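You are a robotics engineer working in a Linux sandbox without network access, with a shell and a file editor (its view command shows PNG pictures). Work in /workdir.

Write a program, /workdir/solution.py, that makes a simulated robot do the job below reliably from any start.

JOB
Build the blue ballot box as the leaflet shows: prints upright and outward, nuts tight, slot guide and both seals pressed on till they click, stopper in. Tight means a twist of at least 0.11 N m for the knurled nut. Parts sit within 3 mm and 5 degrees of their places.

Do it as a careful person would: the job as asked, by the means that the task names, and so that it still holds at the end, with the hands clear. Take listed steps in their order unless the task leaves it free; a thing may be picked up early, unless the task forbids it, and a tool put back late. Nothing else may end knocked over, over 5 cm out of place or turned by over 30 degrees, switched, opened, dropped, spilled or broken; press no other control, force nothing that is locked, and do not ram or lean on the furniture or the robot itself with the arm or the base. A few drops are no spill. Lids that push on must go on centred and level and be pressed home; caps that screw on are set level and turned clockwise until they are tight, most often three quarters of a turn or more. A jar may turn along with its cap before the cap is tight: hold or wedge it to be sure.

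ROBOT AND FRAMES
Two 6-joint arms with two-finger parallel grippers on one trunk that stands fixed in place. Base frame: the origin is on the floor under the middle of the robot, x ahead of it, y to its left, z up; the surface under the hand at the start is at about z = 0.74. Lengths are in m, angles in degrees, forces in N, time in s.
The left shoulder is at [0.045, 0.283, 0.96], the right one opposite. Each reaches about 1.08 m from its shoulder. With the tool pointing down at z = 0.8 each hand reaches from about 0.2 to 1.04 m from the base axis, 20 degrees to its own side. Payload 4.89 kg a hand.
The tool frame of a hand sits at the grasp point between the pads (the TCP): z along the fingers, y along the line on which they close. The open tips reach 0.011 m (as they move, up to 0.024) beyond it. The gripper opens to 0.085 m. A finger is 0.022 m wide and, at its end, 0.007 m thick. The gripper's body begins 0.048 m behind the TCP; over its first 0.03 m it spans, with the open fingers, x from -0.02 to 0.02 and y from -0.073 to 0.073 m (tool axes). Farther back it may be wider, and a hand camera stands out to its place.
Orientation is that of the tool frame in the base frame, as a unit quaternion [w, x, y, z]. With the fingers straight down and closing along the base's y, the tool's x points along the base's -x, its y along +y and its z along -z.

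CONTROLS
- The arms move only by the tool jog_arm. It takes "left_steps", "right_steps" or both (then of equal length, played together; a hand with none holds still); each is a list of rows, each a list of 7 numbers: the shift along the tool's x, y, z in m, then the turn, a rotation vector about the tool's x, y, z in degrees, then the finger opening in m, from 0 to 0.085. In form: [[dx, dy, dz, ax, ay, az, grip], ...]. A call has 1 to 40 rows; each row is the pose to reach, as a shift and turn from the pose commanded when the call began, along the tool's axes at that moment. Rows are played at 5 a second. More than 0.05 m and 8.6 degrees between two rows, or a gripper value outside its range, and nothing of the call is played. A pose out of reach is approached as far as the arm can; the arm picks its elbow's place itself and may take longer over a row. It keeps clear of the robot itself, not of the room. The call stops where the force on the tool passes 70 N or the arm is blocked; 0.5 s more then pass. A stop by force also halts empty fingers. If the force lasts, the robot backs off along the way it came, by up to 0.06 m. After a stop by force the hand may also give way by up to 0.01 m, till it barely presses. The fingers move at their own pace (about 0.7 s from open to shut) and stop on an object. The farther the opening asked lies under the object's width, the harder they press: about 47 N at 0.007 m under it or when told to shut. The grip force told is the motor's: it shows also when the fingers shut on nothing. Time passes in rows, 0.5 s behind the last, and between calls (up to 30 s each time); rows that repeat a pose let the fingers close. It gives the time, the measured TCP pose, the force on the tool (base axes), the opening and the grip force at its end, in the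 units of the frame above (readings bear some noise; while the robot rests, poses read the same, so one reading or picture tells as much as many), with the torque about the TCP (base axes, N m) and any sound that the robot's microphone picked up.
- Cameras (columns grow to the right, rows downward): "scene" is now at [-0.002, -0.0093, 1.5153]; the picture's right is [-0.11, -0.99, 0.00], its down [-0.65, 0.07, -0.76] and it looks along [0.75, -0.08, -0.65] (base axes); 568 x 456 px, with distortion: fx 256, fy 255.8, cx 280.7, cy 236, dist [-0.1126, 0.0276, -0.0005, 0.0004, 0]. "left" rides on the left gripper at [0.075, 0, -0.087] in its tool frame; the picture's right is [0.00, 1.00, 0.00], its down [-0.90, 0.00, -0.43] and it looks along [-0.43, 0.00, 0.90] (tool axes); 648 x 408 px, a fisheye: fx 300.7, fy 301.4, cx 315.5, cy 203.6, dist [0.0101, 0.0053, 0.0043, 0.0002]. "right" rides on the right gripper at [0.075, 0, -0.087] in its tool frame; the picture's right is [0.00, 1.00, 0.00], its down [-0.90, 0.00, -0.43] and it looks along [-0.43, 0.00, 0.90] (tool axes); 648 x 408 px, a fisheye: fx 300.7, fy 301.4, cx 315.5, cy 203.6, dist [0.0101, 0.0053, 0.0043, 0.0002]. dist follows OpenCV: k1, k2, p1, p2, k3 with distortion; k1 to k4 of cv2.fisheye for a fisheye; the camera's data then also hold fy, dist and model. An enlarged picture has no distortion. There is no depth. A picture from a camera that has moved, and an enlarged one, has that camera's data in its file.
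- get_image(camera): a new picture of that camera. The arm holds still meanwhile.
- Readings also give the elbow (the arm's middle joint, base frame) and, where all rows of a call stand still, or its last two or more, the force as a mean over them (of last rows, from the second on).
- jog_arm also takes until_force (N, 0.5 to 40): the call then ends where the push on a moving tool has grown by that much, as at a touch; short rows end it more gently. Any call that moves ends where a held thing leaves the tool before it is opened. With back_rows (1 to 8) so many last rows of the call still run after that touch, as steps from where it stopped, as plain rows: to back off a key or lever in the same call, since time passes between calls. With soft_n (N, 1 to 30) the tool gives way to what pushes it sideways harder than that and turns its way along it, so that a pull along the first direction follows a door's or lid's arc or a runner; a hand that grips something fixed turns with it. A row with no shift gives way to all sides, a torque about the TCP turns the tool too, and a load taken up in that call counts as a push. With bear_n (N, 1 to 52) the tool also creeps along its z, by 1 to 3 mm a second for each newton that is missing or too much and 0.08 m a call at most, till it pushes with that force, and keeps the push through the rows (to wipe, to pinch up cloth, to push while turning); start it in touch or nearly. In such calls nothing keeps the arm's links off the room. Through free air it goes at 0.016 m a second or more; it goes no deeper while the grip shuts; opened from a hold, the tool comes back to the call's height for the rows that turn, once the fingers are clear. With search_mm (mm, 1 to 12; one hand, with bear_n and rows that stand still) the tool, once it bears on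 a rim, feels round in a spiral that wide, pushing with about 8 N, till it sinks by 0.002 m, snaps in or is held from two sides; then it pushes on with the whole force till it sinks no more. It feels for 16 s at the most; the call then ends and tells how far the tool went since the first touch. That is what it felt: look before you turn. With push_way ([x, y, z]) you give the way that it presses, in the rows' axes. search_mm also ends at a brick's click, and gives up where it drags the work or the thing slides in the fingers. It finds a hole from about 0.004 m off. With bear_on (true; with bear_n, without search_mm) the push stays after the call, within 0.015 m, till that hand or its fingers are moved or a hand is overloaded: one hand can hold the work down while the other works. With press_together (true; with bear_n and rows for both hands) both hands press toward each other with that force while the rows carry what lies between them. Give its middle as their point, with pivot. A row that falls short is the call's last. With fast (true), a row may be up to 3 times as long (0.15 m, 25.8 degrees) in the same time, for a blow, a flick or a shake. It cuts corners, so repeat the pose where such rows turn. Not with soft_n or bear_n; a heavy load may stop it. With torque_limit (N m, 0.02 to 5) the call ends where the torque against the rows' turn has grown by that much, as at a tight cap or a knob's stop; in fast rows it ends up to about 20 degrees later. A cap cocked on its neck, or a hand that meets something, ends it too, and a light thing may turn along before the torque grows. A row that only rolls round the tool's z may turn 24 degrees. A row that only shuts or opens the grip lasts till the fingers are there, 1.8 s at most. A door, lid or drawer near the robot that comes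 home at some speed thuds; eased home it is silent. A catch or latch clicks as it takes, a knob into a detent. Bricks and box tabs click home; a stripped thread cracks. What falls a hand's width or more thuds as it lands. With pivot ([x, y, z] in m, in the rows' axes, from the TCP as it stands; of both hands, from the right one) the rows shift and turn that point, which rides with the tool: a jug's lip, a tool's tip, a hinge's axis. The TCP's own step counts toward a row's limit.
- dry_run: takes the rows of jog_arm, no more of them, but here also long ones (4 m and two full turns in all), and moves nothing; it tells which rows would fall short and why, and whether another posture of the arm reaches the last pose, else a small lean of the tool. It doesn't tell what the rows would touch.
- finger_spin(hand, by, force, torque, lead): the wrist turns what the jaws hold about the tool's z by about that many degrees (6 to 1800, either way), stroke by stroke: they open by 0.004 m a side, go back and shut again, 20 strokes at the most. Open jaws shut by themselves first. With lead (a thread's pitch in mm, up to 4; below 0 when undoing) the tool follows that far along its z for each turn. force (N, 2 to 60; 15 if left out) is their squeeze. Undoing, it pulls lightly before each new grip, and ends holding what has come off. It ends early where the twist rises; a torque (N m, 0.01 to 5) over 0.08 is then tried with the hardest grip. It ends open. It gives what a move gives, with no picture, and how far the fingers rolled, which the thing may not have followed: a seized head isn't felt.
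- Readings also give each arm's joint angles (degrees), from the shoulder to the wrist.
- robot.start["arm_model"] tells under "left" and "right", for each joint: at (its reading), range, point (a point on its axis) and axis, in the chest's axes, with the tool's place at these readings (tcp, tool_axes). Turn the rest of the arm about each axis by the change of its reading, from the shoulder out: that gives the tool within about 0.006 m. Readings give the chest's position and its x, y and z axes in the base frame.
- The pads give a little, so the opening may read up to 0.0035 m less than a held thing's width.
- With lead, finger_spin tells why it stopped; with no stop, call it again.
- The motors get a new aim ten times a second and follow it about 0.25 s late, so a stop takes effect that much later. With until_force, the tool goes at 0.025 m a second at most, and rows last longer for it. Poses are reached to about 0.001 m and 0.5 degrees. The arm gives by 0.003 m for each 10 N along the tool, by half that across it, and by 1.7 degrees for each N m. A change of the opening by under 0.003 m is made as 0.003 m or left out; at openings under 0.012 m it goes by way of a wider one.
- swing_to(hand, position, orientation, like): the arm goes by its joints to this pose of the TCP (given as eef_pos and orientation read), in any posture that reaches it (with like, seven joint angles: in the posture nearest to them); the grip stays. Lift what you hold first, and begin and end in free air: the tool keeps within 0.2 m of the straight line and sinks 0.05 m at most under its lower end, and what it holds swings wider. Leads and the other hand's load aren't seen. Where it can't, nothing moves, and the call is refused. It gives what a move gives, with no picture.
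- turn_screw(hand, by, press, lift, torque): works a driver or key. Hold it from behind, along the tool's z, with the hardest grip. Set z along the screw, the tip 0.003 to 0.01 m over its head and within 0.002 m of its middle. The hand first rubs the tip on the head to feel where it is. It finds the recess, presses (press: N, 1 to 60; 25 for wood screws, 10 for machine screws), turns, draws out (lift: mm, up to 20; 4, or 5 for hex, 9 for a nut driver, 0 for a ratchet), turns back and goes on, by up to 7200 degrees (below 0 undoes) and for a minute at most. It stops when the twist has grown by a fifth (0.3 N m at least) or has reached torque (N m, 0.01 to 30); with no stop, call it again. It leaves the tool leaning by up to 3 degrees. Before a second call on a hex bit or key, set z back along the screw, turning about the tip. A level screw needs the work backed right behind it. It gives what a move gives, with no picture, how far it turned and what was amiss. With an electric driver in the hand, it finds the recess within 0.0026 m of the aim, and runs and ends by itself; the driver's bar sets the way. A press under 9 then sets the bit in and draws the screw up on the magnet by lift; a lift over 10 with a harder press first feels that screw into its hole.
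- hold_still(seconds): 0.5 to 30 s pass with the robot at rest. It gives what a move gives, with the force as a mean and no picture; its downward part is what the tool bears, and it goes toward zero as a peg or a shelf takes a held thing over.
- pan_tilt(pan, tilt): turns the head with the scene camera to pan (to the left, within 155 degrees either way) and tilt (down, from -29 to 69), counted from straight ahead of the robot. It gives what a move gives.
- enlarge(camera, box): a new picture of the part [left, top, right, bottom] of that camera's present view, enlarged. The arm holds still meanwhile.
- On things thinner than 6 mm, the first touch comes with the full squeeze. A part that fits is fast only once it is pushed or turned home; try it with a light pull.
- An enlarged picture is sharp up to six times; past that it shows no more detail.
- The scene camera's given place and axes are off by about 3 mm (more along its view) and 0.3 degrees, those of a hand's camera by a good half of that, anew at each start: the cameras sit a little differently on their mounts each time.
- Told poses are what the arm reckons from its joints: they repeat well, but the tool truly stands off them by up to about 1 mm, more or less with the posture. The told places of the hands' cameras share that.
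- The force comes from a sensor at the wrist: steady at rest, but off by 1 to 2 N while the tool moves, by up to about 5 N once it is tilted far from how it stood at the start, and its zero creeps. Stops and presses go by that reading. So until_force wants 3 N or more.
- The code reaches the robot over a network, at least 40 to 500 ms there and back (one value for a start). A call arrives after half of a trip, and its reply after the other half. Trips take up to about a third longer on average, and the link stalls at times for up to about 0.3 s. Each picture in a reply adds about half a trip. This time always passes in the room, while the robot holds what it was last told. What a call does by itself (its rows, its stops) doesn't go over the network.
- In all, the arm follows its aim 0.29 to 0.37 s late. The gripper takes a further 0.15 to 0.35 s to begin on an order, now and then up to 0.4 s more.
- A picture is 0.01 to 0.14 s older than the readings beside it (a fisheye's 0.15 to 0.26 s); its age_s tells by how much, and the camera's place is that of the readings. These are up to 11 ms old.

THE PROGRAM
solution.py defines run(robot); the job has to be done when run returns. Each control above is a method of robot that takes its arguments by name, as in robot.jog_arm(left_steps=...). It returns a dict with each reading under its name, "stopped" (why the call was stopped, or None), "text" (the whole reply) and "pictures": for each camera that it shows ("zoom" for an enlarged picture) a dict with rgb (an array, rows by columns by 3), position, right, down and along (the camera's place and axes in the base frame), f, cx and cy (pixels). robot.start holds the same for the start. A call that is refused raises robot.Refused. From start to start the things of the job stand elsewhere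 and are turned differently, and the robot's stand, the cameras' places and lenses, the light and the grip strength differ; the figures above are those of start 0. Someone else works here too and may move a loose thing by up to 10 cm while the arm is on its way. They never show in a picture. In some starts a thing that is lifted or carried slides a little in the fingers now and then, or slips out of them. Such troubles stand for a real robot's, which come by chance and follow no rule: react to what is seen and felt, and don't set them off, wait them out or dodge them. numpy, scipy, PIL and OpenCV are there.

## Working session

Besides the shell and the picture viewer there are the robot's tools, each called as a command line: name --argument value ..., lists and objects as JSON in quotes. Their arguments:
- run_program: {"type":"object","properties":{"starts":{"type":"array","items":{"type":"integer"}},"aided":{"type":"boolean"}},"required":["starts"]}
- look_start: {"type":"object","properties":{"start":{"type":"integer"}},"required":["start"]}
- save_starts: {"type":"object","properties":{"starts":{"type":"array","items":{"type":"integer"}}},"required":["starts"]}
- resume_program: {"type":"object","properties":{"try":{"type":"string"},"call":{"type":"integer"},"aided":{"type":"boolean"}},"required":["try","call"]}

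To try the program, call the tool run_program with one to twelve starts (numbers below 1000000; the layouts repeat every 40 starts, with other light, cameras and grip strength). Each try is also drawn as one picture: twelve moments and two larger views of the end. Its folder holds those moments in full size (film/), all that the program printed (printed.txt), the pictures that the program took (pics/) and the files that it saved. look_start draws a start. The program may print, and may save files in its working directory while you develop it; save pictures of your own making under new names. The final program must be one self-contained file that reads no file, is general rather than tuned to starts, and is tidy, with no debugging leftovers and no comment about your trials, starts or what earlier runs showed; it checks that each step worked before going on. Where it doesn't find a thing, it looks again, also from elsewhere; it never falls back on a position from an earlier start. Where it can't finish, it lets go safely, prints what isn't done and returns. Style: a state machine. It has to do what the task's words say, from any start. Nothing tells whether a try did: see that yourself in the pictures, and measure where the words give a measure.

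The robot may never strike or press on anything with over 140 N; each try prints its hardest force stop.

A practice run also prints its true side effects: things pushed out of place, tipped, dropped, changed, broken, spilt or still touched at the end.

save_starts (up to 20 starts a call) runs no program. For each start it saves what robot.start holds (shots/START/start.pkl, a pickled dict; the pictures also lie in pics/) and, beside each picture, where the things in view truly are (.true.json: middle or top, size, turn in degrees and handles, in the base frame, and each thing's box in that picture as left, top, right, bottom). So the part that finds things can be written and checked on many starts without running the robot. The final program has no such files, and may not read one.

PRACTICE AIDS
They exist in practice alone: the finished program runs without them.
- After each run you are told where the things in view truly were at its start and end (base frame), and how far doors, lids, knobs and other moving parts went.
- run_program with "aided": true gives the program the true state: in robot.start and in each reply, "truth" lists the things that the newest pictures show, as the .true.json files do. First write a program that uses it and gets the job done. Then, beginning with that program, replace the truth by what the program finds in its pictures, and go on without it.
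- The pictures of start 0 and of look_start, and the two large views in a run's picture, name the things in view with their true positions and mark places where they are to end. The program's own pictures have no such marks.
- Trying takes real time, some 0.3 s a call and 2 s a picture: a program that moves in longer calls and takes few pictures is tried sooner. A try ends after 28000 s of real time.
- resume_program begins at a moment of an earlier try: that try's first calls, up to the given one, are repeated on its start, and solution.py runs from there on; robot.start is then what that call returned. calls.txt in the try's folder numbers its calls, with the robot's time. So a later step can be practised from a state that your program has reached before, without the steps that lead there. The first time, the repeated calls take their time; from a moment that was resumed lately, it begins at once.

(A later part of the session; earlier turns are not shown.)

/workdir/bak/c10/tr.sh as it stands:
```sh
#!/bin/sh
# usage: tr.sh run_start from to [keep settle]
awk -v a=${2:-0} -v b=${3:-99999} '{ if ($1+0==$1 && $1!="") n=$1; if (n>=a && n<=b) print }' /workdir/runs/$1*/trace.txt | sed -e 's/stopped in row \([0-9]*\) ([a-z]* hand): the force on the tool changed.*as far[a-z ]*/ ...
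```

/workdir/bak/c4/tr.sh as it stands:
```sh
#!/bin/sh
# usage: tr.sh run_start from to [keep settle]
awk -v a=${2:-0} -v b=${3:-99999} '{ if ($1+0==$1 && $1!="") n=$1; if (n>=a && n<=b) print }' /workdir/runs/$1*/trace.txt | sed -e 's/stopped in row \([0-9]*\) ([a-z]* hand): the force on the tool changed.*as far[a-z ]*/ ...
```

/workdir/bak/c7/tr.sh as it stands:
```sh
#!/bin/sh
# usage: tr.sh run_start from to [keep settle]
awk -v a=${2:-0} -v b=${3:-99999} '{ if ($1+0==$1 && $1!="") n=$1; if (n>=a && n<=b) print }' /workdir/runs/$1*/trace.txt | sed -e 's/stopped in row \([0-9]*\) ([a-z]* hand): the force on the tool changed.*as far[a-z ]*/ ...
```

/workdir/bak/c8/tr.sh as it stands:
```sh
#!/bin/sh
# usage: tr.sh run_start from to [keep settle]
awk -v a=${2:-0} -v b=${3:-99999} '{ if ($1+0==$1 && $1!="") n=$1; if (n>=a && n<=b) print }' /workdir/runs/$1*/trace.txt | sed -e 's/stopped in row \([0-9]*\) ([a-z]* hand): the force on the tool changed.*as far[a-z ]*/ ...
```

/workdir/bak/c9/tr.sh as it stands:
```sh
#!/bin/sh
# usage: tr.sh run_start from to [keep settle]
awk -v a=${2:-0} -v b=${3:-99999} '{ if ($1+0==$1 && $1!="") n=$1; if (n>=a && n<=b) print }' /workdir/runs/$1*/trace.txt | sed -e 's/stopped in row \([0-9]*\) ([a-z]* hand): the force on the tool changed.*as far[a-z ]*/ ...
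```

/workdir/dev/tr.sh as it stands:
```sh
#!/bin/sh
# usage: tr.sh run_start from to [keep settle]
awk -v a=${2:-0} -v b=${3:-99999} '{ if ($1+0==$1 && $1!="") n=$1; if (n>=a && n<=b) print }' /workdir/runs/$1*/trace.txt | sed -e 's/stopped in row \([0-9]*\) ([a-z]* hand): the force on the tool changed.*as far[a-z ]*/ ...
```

```bash
cd /workdir && cat dev/p3_vision.py
```

```text
# ---------------------------------------------------------------- pictures

def camera_of(picture):
    T = at(*picture["position"])
    axes = np.stack([picture[k] for k in ("right", "down", "along")], 1)
    T[:3, :3] = Rotation.from_matrix(axes).as_matrix()
    return T


class View:
    """An enlarged picture, with the camera's pose and what may hide things in it."""

    def __init__(self, picture, camera):
        self.rgb = picture["rgb"].astype(np.float32)
        self.smooth = cv2.GaussianBlur(self.rgb, (0, 0), 0.8)
        self.f = picture["f"]
        self.centre = np.array([picture["cx"], picture["cy"]])
        self.size = np.array(self.rgb.shape[1::-1])
        self.camera = camera
        self.screens, self.fields = [], {}
        self.heeded = np.ones(self.rgb.shape[:2], np.float32)
        grain = (self.rgb - self.smooth)[::3, ::3]
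        self.faint = max(0.9, 0.6 * float(np.median(norm(grain))))

    @property
    def eye(self):
        return self.camera[:3, 3]

    def project(self, points):
        local = (points - self.eye) @ self.camera[:3, :3]
        return local[..., :2] / np.maximum(local[..., 2:], 1e-3) * self.f + self.centre

    def inside(self, uv, border=0):
        return ((uv >= border) & (uv <= self.size - 1 - border)).all(-1)

    def on_level(self, uv, z):
        """Where the sight lines through these pixels meet the height z."""
        flat = (np.asarray(uv, float) - self.centre) / self.f
        rays = np.concatenate([flat, np.ones_like(flat[..., :1])], -1) @ self.camera[:3, :3].T
        return self.eye + rays * (z - self.eye[2]) / rays[..., 2:]

    def pixel(self, point):
        """The size of a pixel at that point."""
        return float((point - self.eye) @ self.camera[:3, 2]) / self.f

    def edge_field(self, blur):
        """Strength and direction of the edges, as a doubled angle, spread over blur pixels."""
        if 0 not in self.fields:
            gx = cv2.Sobel(self.smooth, cv2.CV_32F, 1, 0) / 8
            gy = cv2.Sobel(self.smooth, cv2.CV_32F, 0, 1) / 8
            xx, yy, xy = (gx * gx).sum(2), (gy * gy).sum(2), (gx * gy).sum(2)
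            self.fields[0] = np.dstack([xx - yy, 2 * xy]) / (xx + yy + (3 * self.faint) ** 2)[..., None]
        blur = max(1, round(blur))
        if blur not in self.fields:
            self.fields[blur] = cv2.GaussianBlur(self.fields[0], (0, 0), blur)
        return self.fields[blur]

    def silhouette(self, solids, pose):
        drawn = np.zeros(self.rgb.shape[:2], np.uint8)
        for solid in solids:
            uv = self.project(apply(pose, solid.points)).clip(-3e4, 3e4)
            cv2.fillConvexPoly(drawn, cv2.convexHull(np.int32(uv.round())), 1)
        return drawn

    def unexplained(self, slabs, bodies, edge, back):
        """Where the picture shows neither the table's edge, nor what is behind back, nor the slabs' rims, nor the bodies."""
        v, u = np.indices(self.rgb.shape[:2])
        ahead = self.on_level(np.dstack([u, v]), TABLE)[..., 0]
        known = np.uint8((np.abs(ahead - edge) < 4 * MM) | (ahead > back))
        layers = [(*item, True) for item in slabs] + [(*item, False) for item in bodies + self.screens]
        for shape, pose, slab in sorted(layers, key=lambda layer: apply(layer[1], layer[0].points)[:, 2].max()):
            known[self.silhouette(shape.solids, pose) > 0] = not slab
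            if slab:
                u, v = np.int32(self.project(apply(pose, outline(self, shape, pose, (), 2.0)[0]))).T
                known[v, u] = 1
        return cv2.distanceTransform(1 - known, cv2.DIST_L2, 3) > 5

    def only(self, heeded):
        """A copy that is blind to edges outside this mask."""
        blank = copy.copy(self)
        blank.heeded = np.float32(heeded)
        blank.screens, blank.fields = [], {0: self.edge_field(1) * blank.heeded[..., None]}
        return blank


def hidden(points, eye, screens, grow=0.0):
    """Which points are hidden from the eye by these pairs of shape and pose."""
    out = np.zeros(len(points), bool)
    for shape, pose in screens:
        local = apply(inv(pose), points), apply(inv(pose), eye)
        for solid in shape.solids:
            out |= solid.hides(*local, grow)
    return out


def sample(image, uv):
    """The image's values at pixel places given as rows by columns by 2."""
    batches = np.split(uv.astype(np.float32), range(30000, len(uv), 30000))
    return np.concatenate([cv2.remap(image, batch[..., 0], batch[..., 1], cv2.INTER_LINEAR) for batch in batches])


def outline(view, shape, pose, screens, spacing=5.0):
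    """Points and directions along the shape's visible edges, in its own frame."""
    eye = apply(inv(pose), view.eye)
    pieces = [s.edges(eye) for s in shape.solids if s.sharp] + [(line[:-1], line[1:]) for line in shape.lines]
    a, b = (np.vstack(p) for p in zip(*pieces))
    length = norm(view.project(apply(pose, a)) - view.project(apply(pose, b))).clip(0, 3000)
    ends = np.cumsum(length)
    marks = np.arange(spacing / 2, ends[-1], spacing)
    k = np.searchsorted(ends, marks)
    points = b[k] - (b - a)[k] * ((ends[k] - marks) / length[k])[:, None]
    ways = unit(b - a)[k]
    keep = view.inside(view.project(apply(pose, points)), 4)
    points, ways = points[keep], ways[keep]
    placed = apply(pose, points)
    keep = ~hidden(placed, view.eye, [(shape, pose)], -0.05 * MM)
    keep &= ~hidden(placed, view.eye, view.screens + list(screens), 0.7 * MM)
    return points[keep], ways[keep]


def across(view, pose, points, ways):
    """Pixel places of edge points, and the directions across the edges there."""
    uv = view.project(apply(pose, points))
    along = unit(view.project(apply(pose, points + ways * 1e-4)) - uv)
    return uv, along[:, ::-1] * [1, -1]


def edge_offsets(view, uv, normals, reach):
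    """How far along each normal the likeliest edge lies; nan where there is none."""
    steps = np.arange(-np.ceil(reach) - 2, np.ceil(reach) + 2.1, 0.5)
    line = uv[:, None] + normals[:, None] * steps[:, None]
    side = (normals[:, ::-1] * [1, -1])[:, None]
    profile = sum(sample(view.smooth, line + side * k) for k in (-2, -1, 0, 1, 2)) / 5
    slope = norm(profile[:, 4:] - profile[:, :-4]) / 2
    slope[~view.inside(line[:, 2:-2], 3) | (sample(view.heeded, line[:, 2:-2]) < 0.5)] = 0
    before, here, after = slope[:, :-2], slope[:, 1:-1], slope[:, 2:]
    steps = steps[3:-3]
    peak = (here >= before) & (here > after) & (here > view.faint) & (before * after > 0)
    merit = peak * np.sqrt(here) * np.exp(-(steps / reach) ** 2)
    rows, k = np.arange(len(uv)), merit.argmax(1)
    bend = (before - 2 * here + after)[rows, k]
    fine = 0.25 * (before - after)[rows, k] / np.minimum(bend, -1e-6)
    return np.where(peak[rows, k], steps[k] + fine, np.nan)


def refine(views, shape, pose, spread, screens=(), reach=6.0, prior=None):
    """Fits the shape's pose to the edges; also gives the share of its edges that were seen.

    spread tells how far the pose may be from the prior, along and about the shape's axes.
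    """
    prior = pose if prior is None else prior
    spread = np.asarray(spread, float)
    probes = np.array([nudge(s) for s in np.diag([1e-5] * 3 + [5e-3] * 3)])
    share, expected = 0.0, sum(len(outline(view, shape, prior, screens)[0]) for view in views)
    for span in (reach, reach, 0.7 * reach, 0.5 * reach, 2.5, 2.0, 2.0):
        span = max(span, 2.0)
        found, total = [], 0
        for view in views:
            points, ways = outline(view, shape, pose, screens)
            if len(points):
                uv, normals = across(view, pose, points, ways)
                offset = edge_offsets(view, uv, normals, span)
                ok = np.isfinite(offset)
                found.append((view, points[ok], normals[ok], uv[ok] + normals[ok] * offset[ok, None]))
                total += len(points)
        if sum(len(f[1]) for f in found) < 8:
            return pose, 0.0

        def misses(T):
            return np.concatenate([((v.project(apply(T, p)) - goal) * n).sum(1) for v, p, n, goal in found])

        for _ in range(3):
            miss = misses(pose)
            slope = np.stack([(misses(pose @ P) - miss) for P in probes], 1) / ([1e-5] * 3 + [5e-3] * 3)
            weight = 1 / (1 + (miss / (0.3 * span)) ** 2) ** 2 * min(1.0, 150 / len(miss))
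            off = inv(prior) @ pose
            drift = np.concatenate([off[:3, 3], rotvec_of(off)]) / spread
            J = slope * spread
            step = np.linalg.solve(J.T @ (J * weight[:, None]) + np.eye(6), -J.T @ (weight * miss) - drift)
            pose = pose @ nudge(step * spread)
        share = float((np.abs(misses(pose)) < 1.0).sum()) / max(total, 0.8 * expected, 30)
    return pose, share


def rank(view, shape, poses, screens, blur, count=250):
    """Scores poses that are much like the middle one by how well the edges follow the shape at so many points."""
    points, ways = outline(view, shape, poses[len(poses) // 2], screens)
    if not len(points):
        return np.zeros(len(poses))
    pick = np.linspace(0, len(points) - 1, min(len(points), count)).astype(int)
    points, ways = points[pick], ways[pick]
    turn, shift = poses[:, :3, :3].transpose(0, 2, 1), poses[:, None, :3, 3]
    uv = view.project(points @ turn + shift)
    u, v = np.moveaxis(unit(view.project((points + ways * 1e-4) @ turn + shift) - uv), -1, 0)
    field = sample(view.edge_field(blur), uv)
    return (field[..., 0] * (v * v - u * u) - field[..., 1] * 2 * u * v).mean(1)


def likeliest(view, shape, pose, spread, screens, tries):
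    """The best places on a grid within twice the spread of that pose, and its pitch in pixels."""
    points = outline(view, shape, pose, screens)[0]
    if not len(points):
        return [], 0.0
    uv = view.project(apply(pose, points))
    travel = np.array([np.percentile(norm(view.project(apply(pose @ nudge(2 * s), points)) - uv), 80)
                       for s in np.diag(spread)])
    pitch = 2.5
    while np.prod(2 * np.round(travel / pitch) + 1) > 5000:
        pitch *= 1.1
    counts = np.round(travel / pitch).astype(int)
    cells = np.array(list(itertools.product(*[range(-n, n + 1) for n in counts])))
    poses = pose @ nudges(cells * 2 * spread / np.maximum(counts, 1))
    score = rank(view, shape, poses, screens, pitch / 2)
    best = []
    while len(best) < tries and np.isfinite(score.max()):
        best.append(poses[score.argmax()])
        score[np.abs(cells - cells[score.argmax()]).max(1) < 2] = -np.inf
    return best, pitch


def anneal(views, shape, pose, spread, blur):
    """Searches at random round the pose, narrowing round by round on what agrees best with all the views."""
    random, middle, best = np.random.default_rng(0), at(*shape.middle), pose[None]
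    for scale in 0.72 ** np.arange(8):
        steps = nudges(random.normal(size=(1000, 6)) * spread * scale)
        poses = np.insert(best[random.integers(len(best), size=1000)] @ middle @ steps @ inv(middle), 500, best[0], 0)
        scores = sum(rank(view, shape, poses, (), blur * max(scale, 0.3), 100) for view in views)
        best = poses[np.argsort(-scores)[:30]]
    return best[0]


def locate(views, shape, pose, spread, screens=(), tries=4):
    """Searches for the shape within twice the spread of that pose, and fits it."""
    spread = np.asarray(spread, float)
    best = pose, 0.0
    for free in (np.ones(6), [1, 1, 0, 0, 0, 0], [1, 0, 1, 0, 0, 0]):
        starts, pitch = likeliest(views[0], shape, best[0], spread * free, screens, tries)
        fits = [refine(views, shape, T, spread, screens, 1.2 * pitch, pose) for T in starts]
        best, tries = max([best] + fits, key=lambda fit: fit[1]), 1
    return best
```

```bash
cd /workdir && for s in 2035 2027 2038 2031 2034 2018; do echo "=== $s"; grep TROUBLE runs/034_start$s/trace.txt | cut -c1-150; done
```

```text
=== 2035
  98  255.3 TROUBLE the post has left the fingers | check_load < arrive < shift < lift < pick < fetch < fit < fit_next < step
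 264  691.7 TROUBLE the fingers missed the top | close_on < lift < pick < fetch < fit < fit_next < step
 524 1439.8 TROUBLE the guide has left the fingers | check_load < arrive < travel < go < align < fit < fit_next < step
=== 2027
 351  929.0 TROUBLE the fingers missed the nut | close_on < lift < pick < fetch < fit < fit_next < step
=== 2038
  35   98.3 TROUBLE the fingers missed the nut | close_on < lift < put_aside < make_room < step
=== 2031
 222  519.1 TROUBLE the top has been moved | update < stand_by < lift < pick < fetch < fit < fit_next < step
 226  529.0 TROUBLE the top has been moved | update < stand_by < lift < pick < fetch < fit < fit_next < step
=== 2034
 474 1236.0 TROUBLE the guide sticks on its way down | insert < fit < fit_next < step
=== 2018
  44  110.9 TROUBLE the base didn't slide all the way | slide < make_room < step
 177  436.2 TROUBLE the printed has left the fingers | check_load < arrive < travel < go < present < pass_panel < fetch < fit < fit_next < step
 379 1012.9 TROUBLE the nut has left the fingers | check_load < arrive < travel < go < align < fit < fit_next < step
```

```bash
cd /workdir && dev/tr.sh 034_start2035 256 290; echo ======; dev/tr.sh 034_start2027 345 372; echo =====; dev/tr.sh 034_start2038 28 60; echo ====; dev/tr.sh 034_start2031 216 240; echo ====;  dev/tr.sh 034_start2034 460 500 zzz; echo ====; dev/tr.sh 034_start2018 30 60
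```

```text
 257 674.0 see v67 printed [] [0.5 -0.5 0.4] [-0. 0.1 -0. ]
 257 674.0 == RACK wall 1014 cpu 137
 257 674.0 == PANELS wall 1014 cpu 137
 257 674.0 == TOP wall 1014 cpu 137
 260 680.4 see v68 base [] [0.2 -0.1 -0.1] [-0. 0.1 0. ]
 260 680.4 stand_by right top at 0.8615 -0.4205 0.7400 yaw 90.66 lean 0.00 tilt 0 spare 14
 262 684.8 see v69 top [0.92] [0.4 0.3 -0.1] [0. 0.1 0. ]
 264 691.7 pinch -> gap 0.0000
 264 691.7 TROUBLE the fingers missed the top | close_on < lift < pick < fetch < fit < fit_next < step
 264 691.7 == RECOVER wall 1027 cpu 138
 266 695.8 find_again top
 266 695.8 hunt top [0.8619 -0.4202]
 268 699.5 fallen top ['v70'] hints 1 2.98 0.9312 -0.4435 0.7399 yaw 90.63 lean 0.05 cpu 9.4
 268 699.5 inspect top 0.9312 -0.4435 0.7399 yaw 90.63 lean 0.05
 274 722.0 fallen top ['v71', 'v72', 'v73'] hints 1 2.39 0.9311 -0.4434 0.7397 yaw 90.64 lean 0.06 cpu 14.8
 274 722.0 inspect -> 0.9311 -0.4434 0.7397 yaw 90.64 lean 0.06
 274 722.0 hunt -> 0.9311 -0.4434 0.7397 yaw 90.64 lean 0.06
 274 722.0 == TOP wall 1079 cpu 162
 276 740.5 see v74 base [0.95] [0.4 0.3 -0.1] [-0. 0.1 0. ]
 276 740.5 stand_by right top at 0.9311 -0.4434 0.7397 yaw 90.64 lean 0.06 tilt 0 spare 14
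 278 745.6 see v75 top [0.92] [0.2 0.3 0.3] [0. 0. 0.]
 280 753.0 pinch -> gap 0.0089
 284 762.0 see v76 other [0.88] [-0.2 0.1 0.2] [-0. 0. 0.1]
 287 771.2 ! right row 11 (right hand): touch [-1.3 -0.8 2.7] z 0.9042 gap 0.0089
 287 771.2 insert -> [0.3 0.1 -0.1] [0. -0.1 0.4] f [-1.3 -0.8 2.7]
 290 775.0 see v77 top [0.93] [0.4 0. -0.2] [-0. 0. 0.4]
 290 775.0 == TOP wall 1128 cpu 165
 290 775.0 == NUTS wall 1128 cpu 165
 290 775.0 stand_by right nut at 0.6767 -0.2583 0.7400 yaw 0.00 lean 0.00 tilt 20 spare 14
======
 345 914.2 ! right stopped: the twist at the wrist rose to the torque asked for [-0.3 1. -0.4] z 0.8915 gap 0.0295
 347 918.0 screw_down -> 0.8128 -0.2521 0.8630 yaw 26.86 lean 0.00
 347 918.0 == NUTS wall 1499 cpu 149
 347 918.0 stand_by right nut at 0.8459 -0.3200 0.7400 yaw 0.00 lean 0.00 tilt 10 spare 14
 349 922.3 see v92 nut [0.87] [-0.2 -0.4 -1.1] [0. 0. -0.]
 351 929.0 pinch -> gap 0.0000
 351 929.0 TROUBLE the fingers missed the nut | close_on < lift < pick < fetch < fit < fit_next < step
 351 929.0 == RECOVER wall 1508 cpu 150
 353 933.0 find_again nut
 353 933.0 hunt nut [0.8457 -0.3204]
 355 935.5 fallen nut ['v93'] hints 1 0.91 0.7941 -0.3978 0.7400 yaw 0.00 lean 0.00 cpu 22.1
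 355 935.5 inspect nut 0.7941 -0.3978 0.7400 yaw 0.00 lean 0.00
 363 977.8 fallen nut ['v94', 'v95', 'v96'] hints 1 0.55 0.7946 -0.3975 0.7395 yaw 0.00 lean 0.03 cpu 5.5
 363 977.8 inspect -> 0.7946 -0.3975 0.7395 yaw 0.00 lean 0.03
 363 977.8 hunt -> 0.7946 -0.3975 0.7395 yaw 0.00 lean 0.03
 363 977.8 == NUTS wall 1583 cpu 179
 363 977.8 stand_by right nut at 0.7946 -0.3975 0.7395 yaw 0.00 lean 0.03 tilt 0 spare 14
 365 988.7 see v97 nut [0.82, 0.82] [0.3 0.3 -0.9] [0. 0.1 0. ]
 367 996.4 pinch -> gap 0.0196
 370 1001.8 see v98 top [0.71, 0.7] [-0.5 0.2 -0.2] [0. 0. -0.4]
 371 1001.8 see v99 other [0.74, 0.74] [-0.2 0.5 0.2] [-0.1 0.3 0. ]
 372 1001.8 see v100 other [0.93] [0. 0.4 0. ] [-0. 0. -0.]
=====
 30 69.8 fallen stopper ['v12', 'v13', 'v14'] hints 1 1.46 0.7280 -0.6653 0.7484 yaw -48.53 lean 91.06 cpu 9.2
 30 69.8 inspect -> 0.7280 -0.6653 0.7484 yaw -48.53 lean 91.06
 30 69.8 == MAKE_ROOM wall 245 cpu 42
 30 69.8 put_aside nut 0.6634 -0.1786 0.7400 yaw 0.00 lean 0.01
 30 69.8 stand_by right nut at 0.6634 -0.1786 0.7400 yaw 0.00 lean 0.01 tilt 0 spare 14
 33 91.7 see v15 nut [0.88] [0.2 -0.7 -0.3] [0. 0. -0.]
 35 98.3 pinch -> gap 0.0000
 35 98.3 TROUBLE the fingers missed the nut | close_on < lift < put_aside < make_room < step
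 35 98.3 == RECOVER wall 269 cpu 49
 37 101.8 find_again nut
 37 101.8 hunt nut [0.6636 -0.1794]
 39 104.2 fallen nut ['v16'] hints 1 0.70 0.6440 -0.1173 0.7331 yaw -0.78 lean 8.95 cpu 17.1
 39 104.2 inspect nut 0.6440 -0.1173 0.7331 yaw -0.78 lean 8.95
 46 134.8 fallen nut ['v17', 'v18', 'v19'] hints 1 0.54 0.6414 -0.1206 0.7399 yaw -0.00 lean 0.03 cpu 6.1
 46 134.8 inspect -> 0.6414 -0.1206 0.7399 yaw -0.00 lean 0.03
 46 134.8 hunt -> 0.6414 -0.1206 0.7399 yaw -0.00 lean 0.03
 46 134.8 == MAKE_ROOM wall 327 cpu 72
 46 134.8 slide base [-48. 0. 0.] [0. 0. -10.]
 46 134.8 stand_by right base at 0.8340 -0.1666 0.7400 yaw 176.47 lean 0.00 tilt 10 spare 14
 49 148.5 see v20 base [0.91] [-0.5 -0.7 0.1] [0.1 0.1 -0. ]
 51 155.3 pinch -> gap 0.0040
 55 162.0 see v21 base [0.93] [-0.7 0.1 0.2] [0.2 0.1 0.1]
 55 162.0 slide -> [0.3 0.3 0. ] [0. 0. -0.1]
 55 162.0 == MAKE_ROOM wall 350 cpu 75
 55 162.0 == POSTS wall 350 cpu 75
 55 162.0 stand_by right post at 0.6605 0.0106 0.7500 yaw 6.53 lean 0.11 tilt 0 spare 14
 57 166.7 see v22 post [0.88] [0.8 0.9 0.7] [0.3 0.1 0.3]
 59 173.5 pinch -> gap 0.0220
====
 216 507.3 see v57 printed [] [0.3 0.3 0. ] [-0.1 -0.1 -0. ]
 216 507.3 == RACK wall 787 cpu 78
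 216 507.3 == PANELS wall 787 cpu 78
 216 507.3 == TOP wall 787 cpu 78
 220 514.8 see v58 base [] [-0.1 -0. -0.2] [-0. 0. 0.]
 220 514.8 stand_by right top at 0.8880 -0.4792 0.7400 yaw -86.02 lean 0.00 tilt 0 spare 14
 222 519.1 see v59 top [0.39, 0.55] [19.6 -13.8 -0.2] [0. -0. 4.]
 222 519.1 TROUBLE the top has been moved | update < stand_by < lift < pick < fetch < fit < fit_next < step
 222 519.1 == RECOVER wall 800 cpu 80
 222 519.1 == TOP wall 800 cpu 80
 224 525.0 see v60 base [] [0.1 -0.4 -0.2] [-0. -0. -0.]
 224 525.0 stand_by right top at 0.9076 -0.4930 0.7400 yaw -82.03 lean 0.00 tilt 0 spare 14
 226 529.0 see v61 top [0.64, 0.94] [5.3 -36.1 -0.3] [-0. -0. 0.]
 226 529.0 TROUBLE the top has been moved | update < stand_by < lift < pick < fetch < fit < fit_next < step
 226 529.0 == RECOVER wall 809 cpu 82
 228 534.4 == TOP wall 863 cpu 126
 230 566.3 see v63 base [0.95] [0.1 0.2 -0.2] [-0. -0. 0.]
 230 566.3 stand_by right top at 0.9129 -0.5291 0.7400 yaw -82.03 lean 0.00 tilt 0 spare 14
 232 571.0 see v64 top [0.91] [-0.4 -0.1 -0.2] [0. 0. -0.]
 234 578.0 pinch -> gap 0.0087
 238 586.6 see v65 other [0.89] [0.3 0.2 -0.2] [0.2 0. 0.1]
====
 460 1204.8 press_home -> ['heard: snap']
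 460 1204.8 == SEALS wall 1867 cpu 173
 460 1204.8 == GUIDE wall 1867 cpu 173
 460 1204.8 stand_by right guide at 0.7067 -0.4048 0.7399 yaw 115.82 lean 0.01 tilt 0 spare 14
 462 1209.1 see v123 guide [0.6, 0.67] [-1. 0.2 -0.3] [-0. -0. -0.2]
 464 1216.8 pinch -> gap 0.0281
 467 1222.8 see v124 top [0.92] [-0.6 0.2 0.1] [-0. 0. 0.]
 468 1222.8 see v125 other [] [-0.4 0.1 0.4] [0. -0.3 0.2]
 470 1227.0 settle -> [0.4 0.2 0.3] [0.3 -0.4 -0. ]
 472 1231.4 ! right row 4 (right hand): touch [0.1 0.9 0.6] z 0.8931 gap 0.0281
 473 1233.8 ! right row 7 (right hand): touch [0.2 0.9 1.1] z 0.8931 gap 0.0281
 474 1236.0 TROUBLE the guide sticks on its way down | insert < fit < fit_next < step
 474 1236.0 == RECOVER wall 1905 cpu 175
 475 1239.7 == GUIDE wall 1909 cpu 175
 477 1242.0 see v126 top [0.9] [0.2 0.1 0.2] [-0. 0. -0.]
 478 1242.0 see v127 other [] [0.3 -0. -0. ] [-0.4 -0.2 -0.2]
 479 1245.0 settle -> [0.1 -0.5 -0.4] [-0.3 0.4 -0.2]
 481 1249.7 ! right row 6 (right hand): touch [0.2 1.1 1.3] z 0.8905 gap 0.0281
 481 1249.7 insert -> [-0. -0.3 1.3] [0.1 0.2 -0.2] f [0.2 1.1 1.3]
 484 1253.4 see v128 guide [] [-0.3 -0.2 0.1] [0.1 -0. -0.2]
 484 1253.4 press_home []
 487 1260.5 ! right row 13 (right hand): touch [0.1 0.8 0.9] z 0.9024 gap 0.0128
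 488 1263.3 ! right heard: snap [-4.4 1. 24.3] z 0.9008 gap 0.0133
 490 1266.5 press_home -> ['heard: snap']
 490 1266.5 == GUIDE wall 1945 cpu 176
 490 1266.5 == STOPPER wall 1945 cpu 176
 490 1266.5 stand_by right stopper at 0.6598 -0.5733 0.7400 yaw 168.32 lean 0.00 tilt 0 spare 14
 492 1271.0 see v129 stopper [0.86, 0.86] [-0. -0.5 -0.2] [0.1 -0.6 0. ]
 494 1278.2 pinch -> gap 0.0121
 498 1286.4 see v130 top [0.91] [-0.5 -0.1 -0.1] [0. -0. 0.]
 499 1286.4 see v131 other [0.88] [-0.1 0.3 0. ] [0.1 0.1 -0.2]
====
 31 79.8 see v13 other [0.84, 0.84] [-0.6 -0. 0.1] [-0. -0.1 -0.1]
 33 86.0 ! right row 10 (right hand): touch [-0.6 -0.1 0.6] z 0.7722 gap 0.028
 35 89.7 == MAKE_ROOM wall 279 cpu 43
 35 89.7 slide base [-60. -36. 0.] [0. 0. 0.]
 35 89.7 stand_by right base at 0.8523 -0.1382 0.7400 yaw 146.20 lean 0.00 tilt 5 spare 14
 38 97.2 see v14 base [0.91] [0. 1.3 -0.3] [-0. -0. -0.1]
 40 104.0 pinch -> gap 0.0040
 41 106.6 ! right row 10 (right hand): touch [-2. -1.6 3.8] z 0.7807 gap 0.0
 44 110.9 see v15 base [0.92] [0.7 0. -0.2] [-0. -0. -0.9]
 44 110.9 TROUBLE the base didn't slide all the way | slide < make_room < step
 44 110.9 == RECOVER wall 299 cpu 46
 44 110.9 == MAKE_ROOM wall 299 cpu 46
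 44 110.9 slide base [-36. -12. 0.] [0. 0. 0.]
 44 110.9 stand_by right base at 0.8258 -0.1545 0.7400 yaw 145.23 lean 0.00 tilt 5 spare 14
 46 114.2 see v16 base [0.93] [0.2 -0.1 -0.2] [-0. -0. -0.]
 48 121.2 pinch -> gap 0.0040
 52 127.6 see v17 base [0.92] [0.1 -0.1 -0.2] [-0. 0. -0.]
 52 127.6 slide -> [1.5 0.4 0. ] [0. 0. -0.3]
 52 127.6 == MAKE_ROOM wall 320 cpu 49
 52 127.6 == POSTS wall 320 cpu 49
 52 127.6 stand_by right post at 0.6721 -0.0562 0.7500 yaw 8.15 lean 0.10 tilt 0 spare 14
 55 136.1 see v18 post [0.94] [-1.3 -1.7 0.4] [-0.2 0. 0.5]
 57 143.5 pinch -> gap 0.0220
 60 149.6 see v19 base [0.92] [0.7 -0.7 -0.1] [-0. 0. -0.1]
```

```bash
cd /workdir && cat dev/debug.py | head -150; cat dev/lv.py | head -40; cat dev/sub.py
```

```text
# ---- development only
import pickle, time, zlib, base64, traceback
np.set_printoptions(precision=4, suppress=True, linewidth=200)
LOG, TRACE, SPY, T0 = [], [], [], time.time()
def note(*a): TRACE.append('%4d %6.1f ' % (SPY[0].n, SPY[0].clock) + ' '.join(map(str, a)))
def say(*a): note(*a); print(TRACE[-1], flush=True)
def show(T): return '%.4f %.4f %.4f yaw %.2f lean %.2f' % (*T[:3, 3], yaw_of(T), lean_of(T))
def diff(A, B): return '%s %s' % (np.round((A - B)[:3, 3] * 1000, 1), np.round(rotvec_of(A @ inv(B)), 1))
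def name_of(shape): return next((k for k, s in SHAPES.items() if s is shape), 'other')
class Spy:
    def __init__(s, robot): s.r, s.n, s.Refused, s.start, s.texts, s.clock = robot, 0, robot.Refused, robot.start, [], 0.0
    def __getattr__(s, name):
        def call(**k):
            r = getattr(s.r, name)(**k); s.n += 1; s.last = r; s.clock = r.get('clock', s.clock)
            s.texts.append('%d %s %s\n%s\n' % (s.n, name, {a: (len(b), np.round(b[-1], 4).tolist()) if a.endswith('steps') else b for a, b in k.items()}, r['text']))
            odd = [l for l in r['text'].splitlines() if l.startswith(('heard', 'stopped'))]
            h = 'left' if 'left_steps' in k else 'right'
            if odd: note('     !', h, '; '.join(o.replace('stopped in ', '').replace('the force on the tool changed by as much as was asked', 'touch').split(';')[0] for o in odd)[:110], np.round(r[h + '_contact_force'], 1), 'z %.4f' % r[h + '_eef_pos'][2], 'gap', r[h + '_finger_gap'])
            return r
        return call
_view = Arm.view
def _logged(self, points, *a, **k):
    v = _view(self, points, *a, **k); v.index = len(LOG)
    LOG.append(dict(n=SPY[0].n, hand=self.name, tool=self.pose.copy(), gap=self.gap, camera=v.camera.copy(), fix=self.mount_error.copy(), fits=[],
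                    f=v.f, cx=v.centre[0], cy=v.centre[1], jpg=cv2.imencode('.png', v.rgb.astype(np.uint8))[1]))
    return v
Arm.view = _logged
_fit_near = fit_near
def fit_near(view, shape, pose, spreads, screens):
    shares = []
    global locate
    _locate = locate
    def locate(*a, **k):
        r = _locate(*a, **k); shares.append(r); return r
    try: seen = _fit_near(view, shape, pose, spreads, screens)
    finally: locate = _locate
    LOG[view.index]['fits'].append(dict(solids=[s.points for s in shape.solids], sharp=[s.sharp for s in shape.solids], lines=shape.lines, prior=pose, spreads=spreads, fits=shares, seen=seen, camera=view.camera.copy(),
                                        screens=[(name_of(s), T) for s, T in screens]))
    note('   see v%d' % view.index, name_of(shape), [round(s, 2) for _, s in shares], diff(seen, pose) if seen is not None else 'NONE')
    return seen
def traced(cls, name, before=None, after=None):
    f = getattr(cls, name)
    def g(s, *a, **k):
        if before: note(' ', name, before(s, *a, **k))
        r = f(s, *a, **k)
        if after: note(' ', name, '->', after(s, r, *a, **k))
        return r
    setattr(cls, name, g)
traced(Builder, 'stand_by', lambda s, arm, t, g: '%s %s at %s tilt %d spare %d' % (arm.name, t.kind, show(t.pose), lean_of(t.pose @ g.pose @ DOWN), g.spare * 1000))
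traced(Builder, 'pinch', None, lambda s, r, arm, t, g: 'gap %.4f' % arm.gap)
traced(Builder, 'tow', lambda s, t: show(t.pose))
traced(Builder, 'present', None, lambda s, r: '%.4f %s' % (r, show(s.left.load.pose)))
traced(Builder, 'slide', lambda s, arm, t, goal: '%s %s' % (t.kind, diff(goal, t.pose)), lambda s, r, arm, t, goal: diff(t.pose, goal))
traced(Builder, 'set_down', lambda s, arm, pose, *a: show(pose))
traced(Builder, 'settle', None, lambda s, r, arm, pose: diff(arm.load.pose, pose))
traced(Builder, 'insert', None, lambda s, r, arm, seat, pose: diff(arm.load.pose, pose) + ' f %s' % arm.force)
traced(Builder, 'screw_down', None, lambda s, r, seat: show(seat.part.pose))
traced(Builder, 'press_home', lambda s, seat: s.right.heard, lambda s, r, seat: s.right.heard)
traced(Crew, 'search', lambda s, kind: kind)
traced(Crew, 'hunt', lambda s, kind, near, *a: '%s %s' % (kind, near), lambda s, r, *a: show(r.pose))
traced(Crew, 'inspect', lambda s, kind, pose, *a: '%s %s' % (kind, show(pose)), lambda s, r, *a: r and show(r.pose))
traced(Builder, 'put_aside', lambda s, t, avoid: '%s %s' % (t.kind, show(t.pose)))
_find_fallen = Bench.find_fallen
def _logged_fallen(s, kind, views, hints=(), mirages=()):
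    t0 = time.process_time(); pose, w = _find_fallen(s, kind, views, hints, mirages)
    note('   fallen', kind, ['v%d' % v.index for v in views], 'hints %d' % len(hints), '%.2f' % w, pose is not None and show(pose), 'cpu %.1f' % (time.process_time() - t0))
    LOG[views[0].index].setdefault('fallen', []).append(dict(kind=kind, views=[v.index for v in views], hints=list(hints), mirages=list(mirages), pose=pose, weight=w, edge=s.edge, things=[(t.kind, t.pose.copy()) for t in s.things],
        screens=[[(next((k for k in range(90) if hand_at(k) is sh), None), T) for sh, T in v.screens] for v in views]))
    return pose, w
Bench.find_fallen = _logged_fallen
traced(Crew, 'find_again', lambda s, t: t.kind)
traced(Arm, 'calibrate', None, lambda s, r: '%s %.2f %s' % (s.name, s.trust, diff(s.mount_error, np.eye(4))))
traced(Bench, 'survey', None, lambda s, r, views: 'edge %.3f missing %s\n' % (s.edge, s.missing()) + '\n'.join('      %s %s' % (t.kind, show(t.pose)) for t in s.things))
def checkpoint(job, spy):
    b = job.bench; T = b.things; ix = lambda t: T.index(t) if t in T else None
    S = dict(n=spy.n, bench=dict(b.__dict__, things=None), things=[dict(t.__dict__, shape=None, carrier=ix(t.carrier), haunts=[(p, ix(c)) for p, c in t.haunts]) for t in T],
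             arms=[dict(a.__dict__, robot=None, load=ix(a.load), lens=dict(a.lens, rgb=np.zeros(a.lens['rgb'].shape, np.uint8))) for a in (job.builder.right, job.builder.left)],
             seats=[dict(s.__dict__, part=ix(s.part)) for s in job.seats], state=job.state.name, interrupted=job.interrupted.name,
             trouble=(str(job.trouble), ix(getattr(job.trouble, 'missed', None))))
    return zlib.compress(pickle.dumps(S))
def restore(job, blob, spy):
    S = pickle.loads(zlib.decompress(base64.b64decode(blob))); b = job.bench; b.__dict__.update(S['bench'], things=[]); spy.n = S['n']
    th = lambda i: None if i is None else b.things[i]
    for d in S['things']:
        t = b.add(d['kind'], d['pose']); t.__dict__.update(d, shape=t.shape)
    for t in b.things: t.carrier, t.haunts = th(t.carrier), [(p, th(c)) for p, c in t.haunts]
    for a, d in zip((job.builder.right, job.builder.left), S['arms']): a.__dict__.update(d, robot=spy, load=th(d['load']))
    job.builder.left.table = job.builder.right.table = TABLE_TOP.boxes(at(b.edge, 0, TABLE))
    for s, d in zip(job.seats, S['seats']): s.__dict__.update({k: v for k, v in d.items() if k in ('done', 'strokes')}, part=th(d['part']))
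    job.state, job.interrupted, job.trouble = State[S['state']], State[S['interrupted']], Trouble(S['trouble'][0], th(S['trouble'][1]))
RESUME, STOP_AT = None, None
def run(robot):
    spy = Spy(robot); SPY[:] = [spy]; CP = {}
    if RESUME:
        class Stub: start = dict(robot.start, arm_model={h: dict(point=[[0, 0, 0]]) for h in ('left', 'right')}, pictures={h: dict(position=[0, 0, 0], right=[1, 0, 0], down=[0, 1, 0], along=[0, 0, 1]) for h in ('left', 'right')}, **{'chest position': [0, 0, 0]})
        for h in ('left', 'right'): Stub.start.update({h + '_orientation': [1, 0, 0, 0], h + '_eef_pos': [0, 0, 0], h + '_finger_gap': 0, h + '_contact_force': [0, 0, 0]})
        spy.start = Stub.start
    job = Job(spy)
    if RESUME: restore(job, RESUME, spy)
    try:
        last = None
        while job.state is not State.END and job.state.name != STOP_AT:
            CP[spy.n] = checkpoint(job, spy)
            note('==', job.state.name, 'wall %d cpu %d' % (time.time() - T0, time.process_time()))
            before = job.trouble
            job.state = job.step()
            if job.trouble is not before: note('TROUBLE', job.trouble, '|', ' < '.join(f.name for f in traceback.extract_tb(job.trouble.__traceback__)[::-1] if f.name != 'g'))
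        CP[spy.n] = checkpoint(job, spy)
        say('end wall %d cpu %d' % (time.time() - T0, time.process_time()))
    except Exception:
        traceback.print_exc(); note(traceback.format_exc())
    finally:
        [pickle.dump(LOG[k:k + 30], open('log%02d.pkl' % (k // 30), 'wb')) for k in range(0, len(LOG), 30)]; pickle.dump(CP, open('cp.pkl', 'wb'))
        open('trace.txt', 'w').write('\n'.join(TRACE) + '\n'); open('texts.txt', 'w').write('\n'.join(spy.texts))
exec(open('/workdir/dev/layouts.py').read())
import functools
@functools.lru_cache(8)
def log_of(run): return load(run)
def case(run,i,k=0):
    e=log_of(run)[i]; f=e['fits'][k]; v=view_of(e); v.camera=f['camera']
    shape=Shape([Solid(p,s) for p,s in zip(f['solids'],f.get('sharp',[True]*99))],f['lines']); screens=[(SHAPES[n],T) for n,T in f['screens']]
    return v,shape,f,screens
def overlay(v,shape,poses,screens,gain=1.4,size=None,crop=False):
    im=np.clip(v.rgb[...,::-1]*gain,0,255).astype(np.uint8); uvs=[]
    for T,col in zip(poses,[(0,255,0),(0,0,255),(255,255,0)]):
        if T is None: continue
        uv=v.project(apply(T,outline(v,shape,T,screens,6)[0])); uvs.append(uv)
        for u,w in uv: cv2.circle(im,(int(u*16),int(w*16)),16,col,-1,cv2.LINE_AA,4)
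    if crop:
        a=np.vstack(uvs); o=np.maximum(a.min(0)-25,0).astype(int); h=(a.max(0)+25).astype(int); im=im[o[1]:h[1],o[0]:h[0]]
    if size: s=size/max(im.shape[:2]); im=cv2.resize(im,None,fx=s,fy=s,interpolation=cv2.INTER_AREA if s<1 else cv2.INTER_CUBIC)
    return im
def tile(ims,cols,name='/tmp/m.png',labels=None):
    h=max(i.shape[0] for i in ims); w=max(i.shape[1] for i in ims); rows=-(-len(ims)//cols); out=np.zeros((h*rows,w*cols,3),np.uint8)
    for k,im in enumerate(ims):
        y,x=h*(k//cols),w*(k%cols); out[y:y+im.shape[0],x:x+im.shape[1]]=im
        if labels: cv2.putText(out,labels[k],(x+4,y+18),0,0.6,(0,255,255),2)
    cv2.imwrite(name,out)
def diff(A, B): return '%s %s' % (np.round((A - B)[:3, 3] * 1000, 1), np.round(rotvec_of(A @ inv(B)), 1))
if __name__=='__main__' and len(sys.argv)>1 and sys.argv[0].endswith('lv.py'):
    ims=[];lab=[]
    for a in sys.argv[1:]:
        run,i,*k=a.split(':'); e=log_of(run)[int(i)]
        if not e['fits'] or k==['r']: im=np.clip(view_of(e).rgb[...,::-1]*1.4,0,255).astype(np.uint8); ims.append(cv2.resize(im,(600,600*im.shape[0]//im.shape[1])))
        else:
            v,shape,f,scr=case(run,int(i),int(k[0]) if k else 0); ims.append(overlay(v,shape,[f['seen'],f['prior']],scr,size=600))
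        lab.append(a[-12:])
    tile(ims,min(3,len(ims)),labels=lab)
import zlib
def job_at(run,call=None,robot=None):
    C=load(run,'cp.pkl'); n=max(k for k in C if call is None or k<=call); S=pickle.loads(zlib.decompress(C[n]))
    class R:
        start=start_of(int(run.split('start')[1])); Refused=ValueError
    job=Job(robot or R); b=job.bench; b.__dict__.update(S['bench'],things=[]); th=lambda i: None if i is None else b.things[i]
def sub(f,a,b,n=1):
    f='/workdir/dev/'+f; s=open(f).read(); assert s.count(a)>=1,(f,a); assert n==0 or s.count(a)==1,('many',f,a); open(f,'w').write(s.replace(a,b))

def between(f,a,b,new):
    p='/workdir/dev/'+f; s=open(p).read(); i=s.index(a); j=s.index(b,i) if b else len(s); open(p,'w').write(s[:i]+new+s[j:])
```

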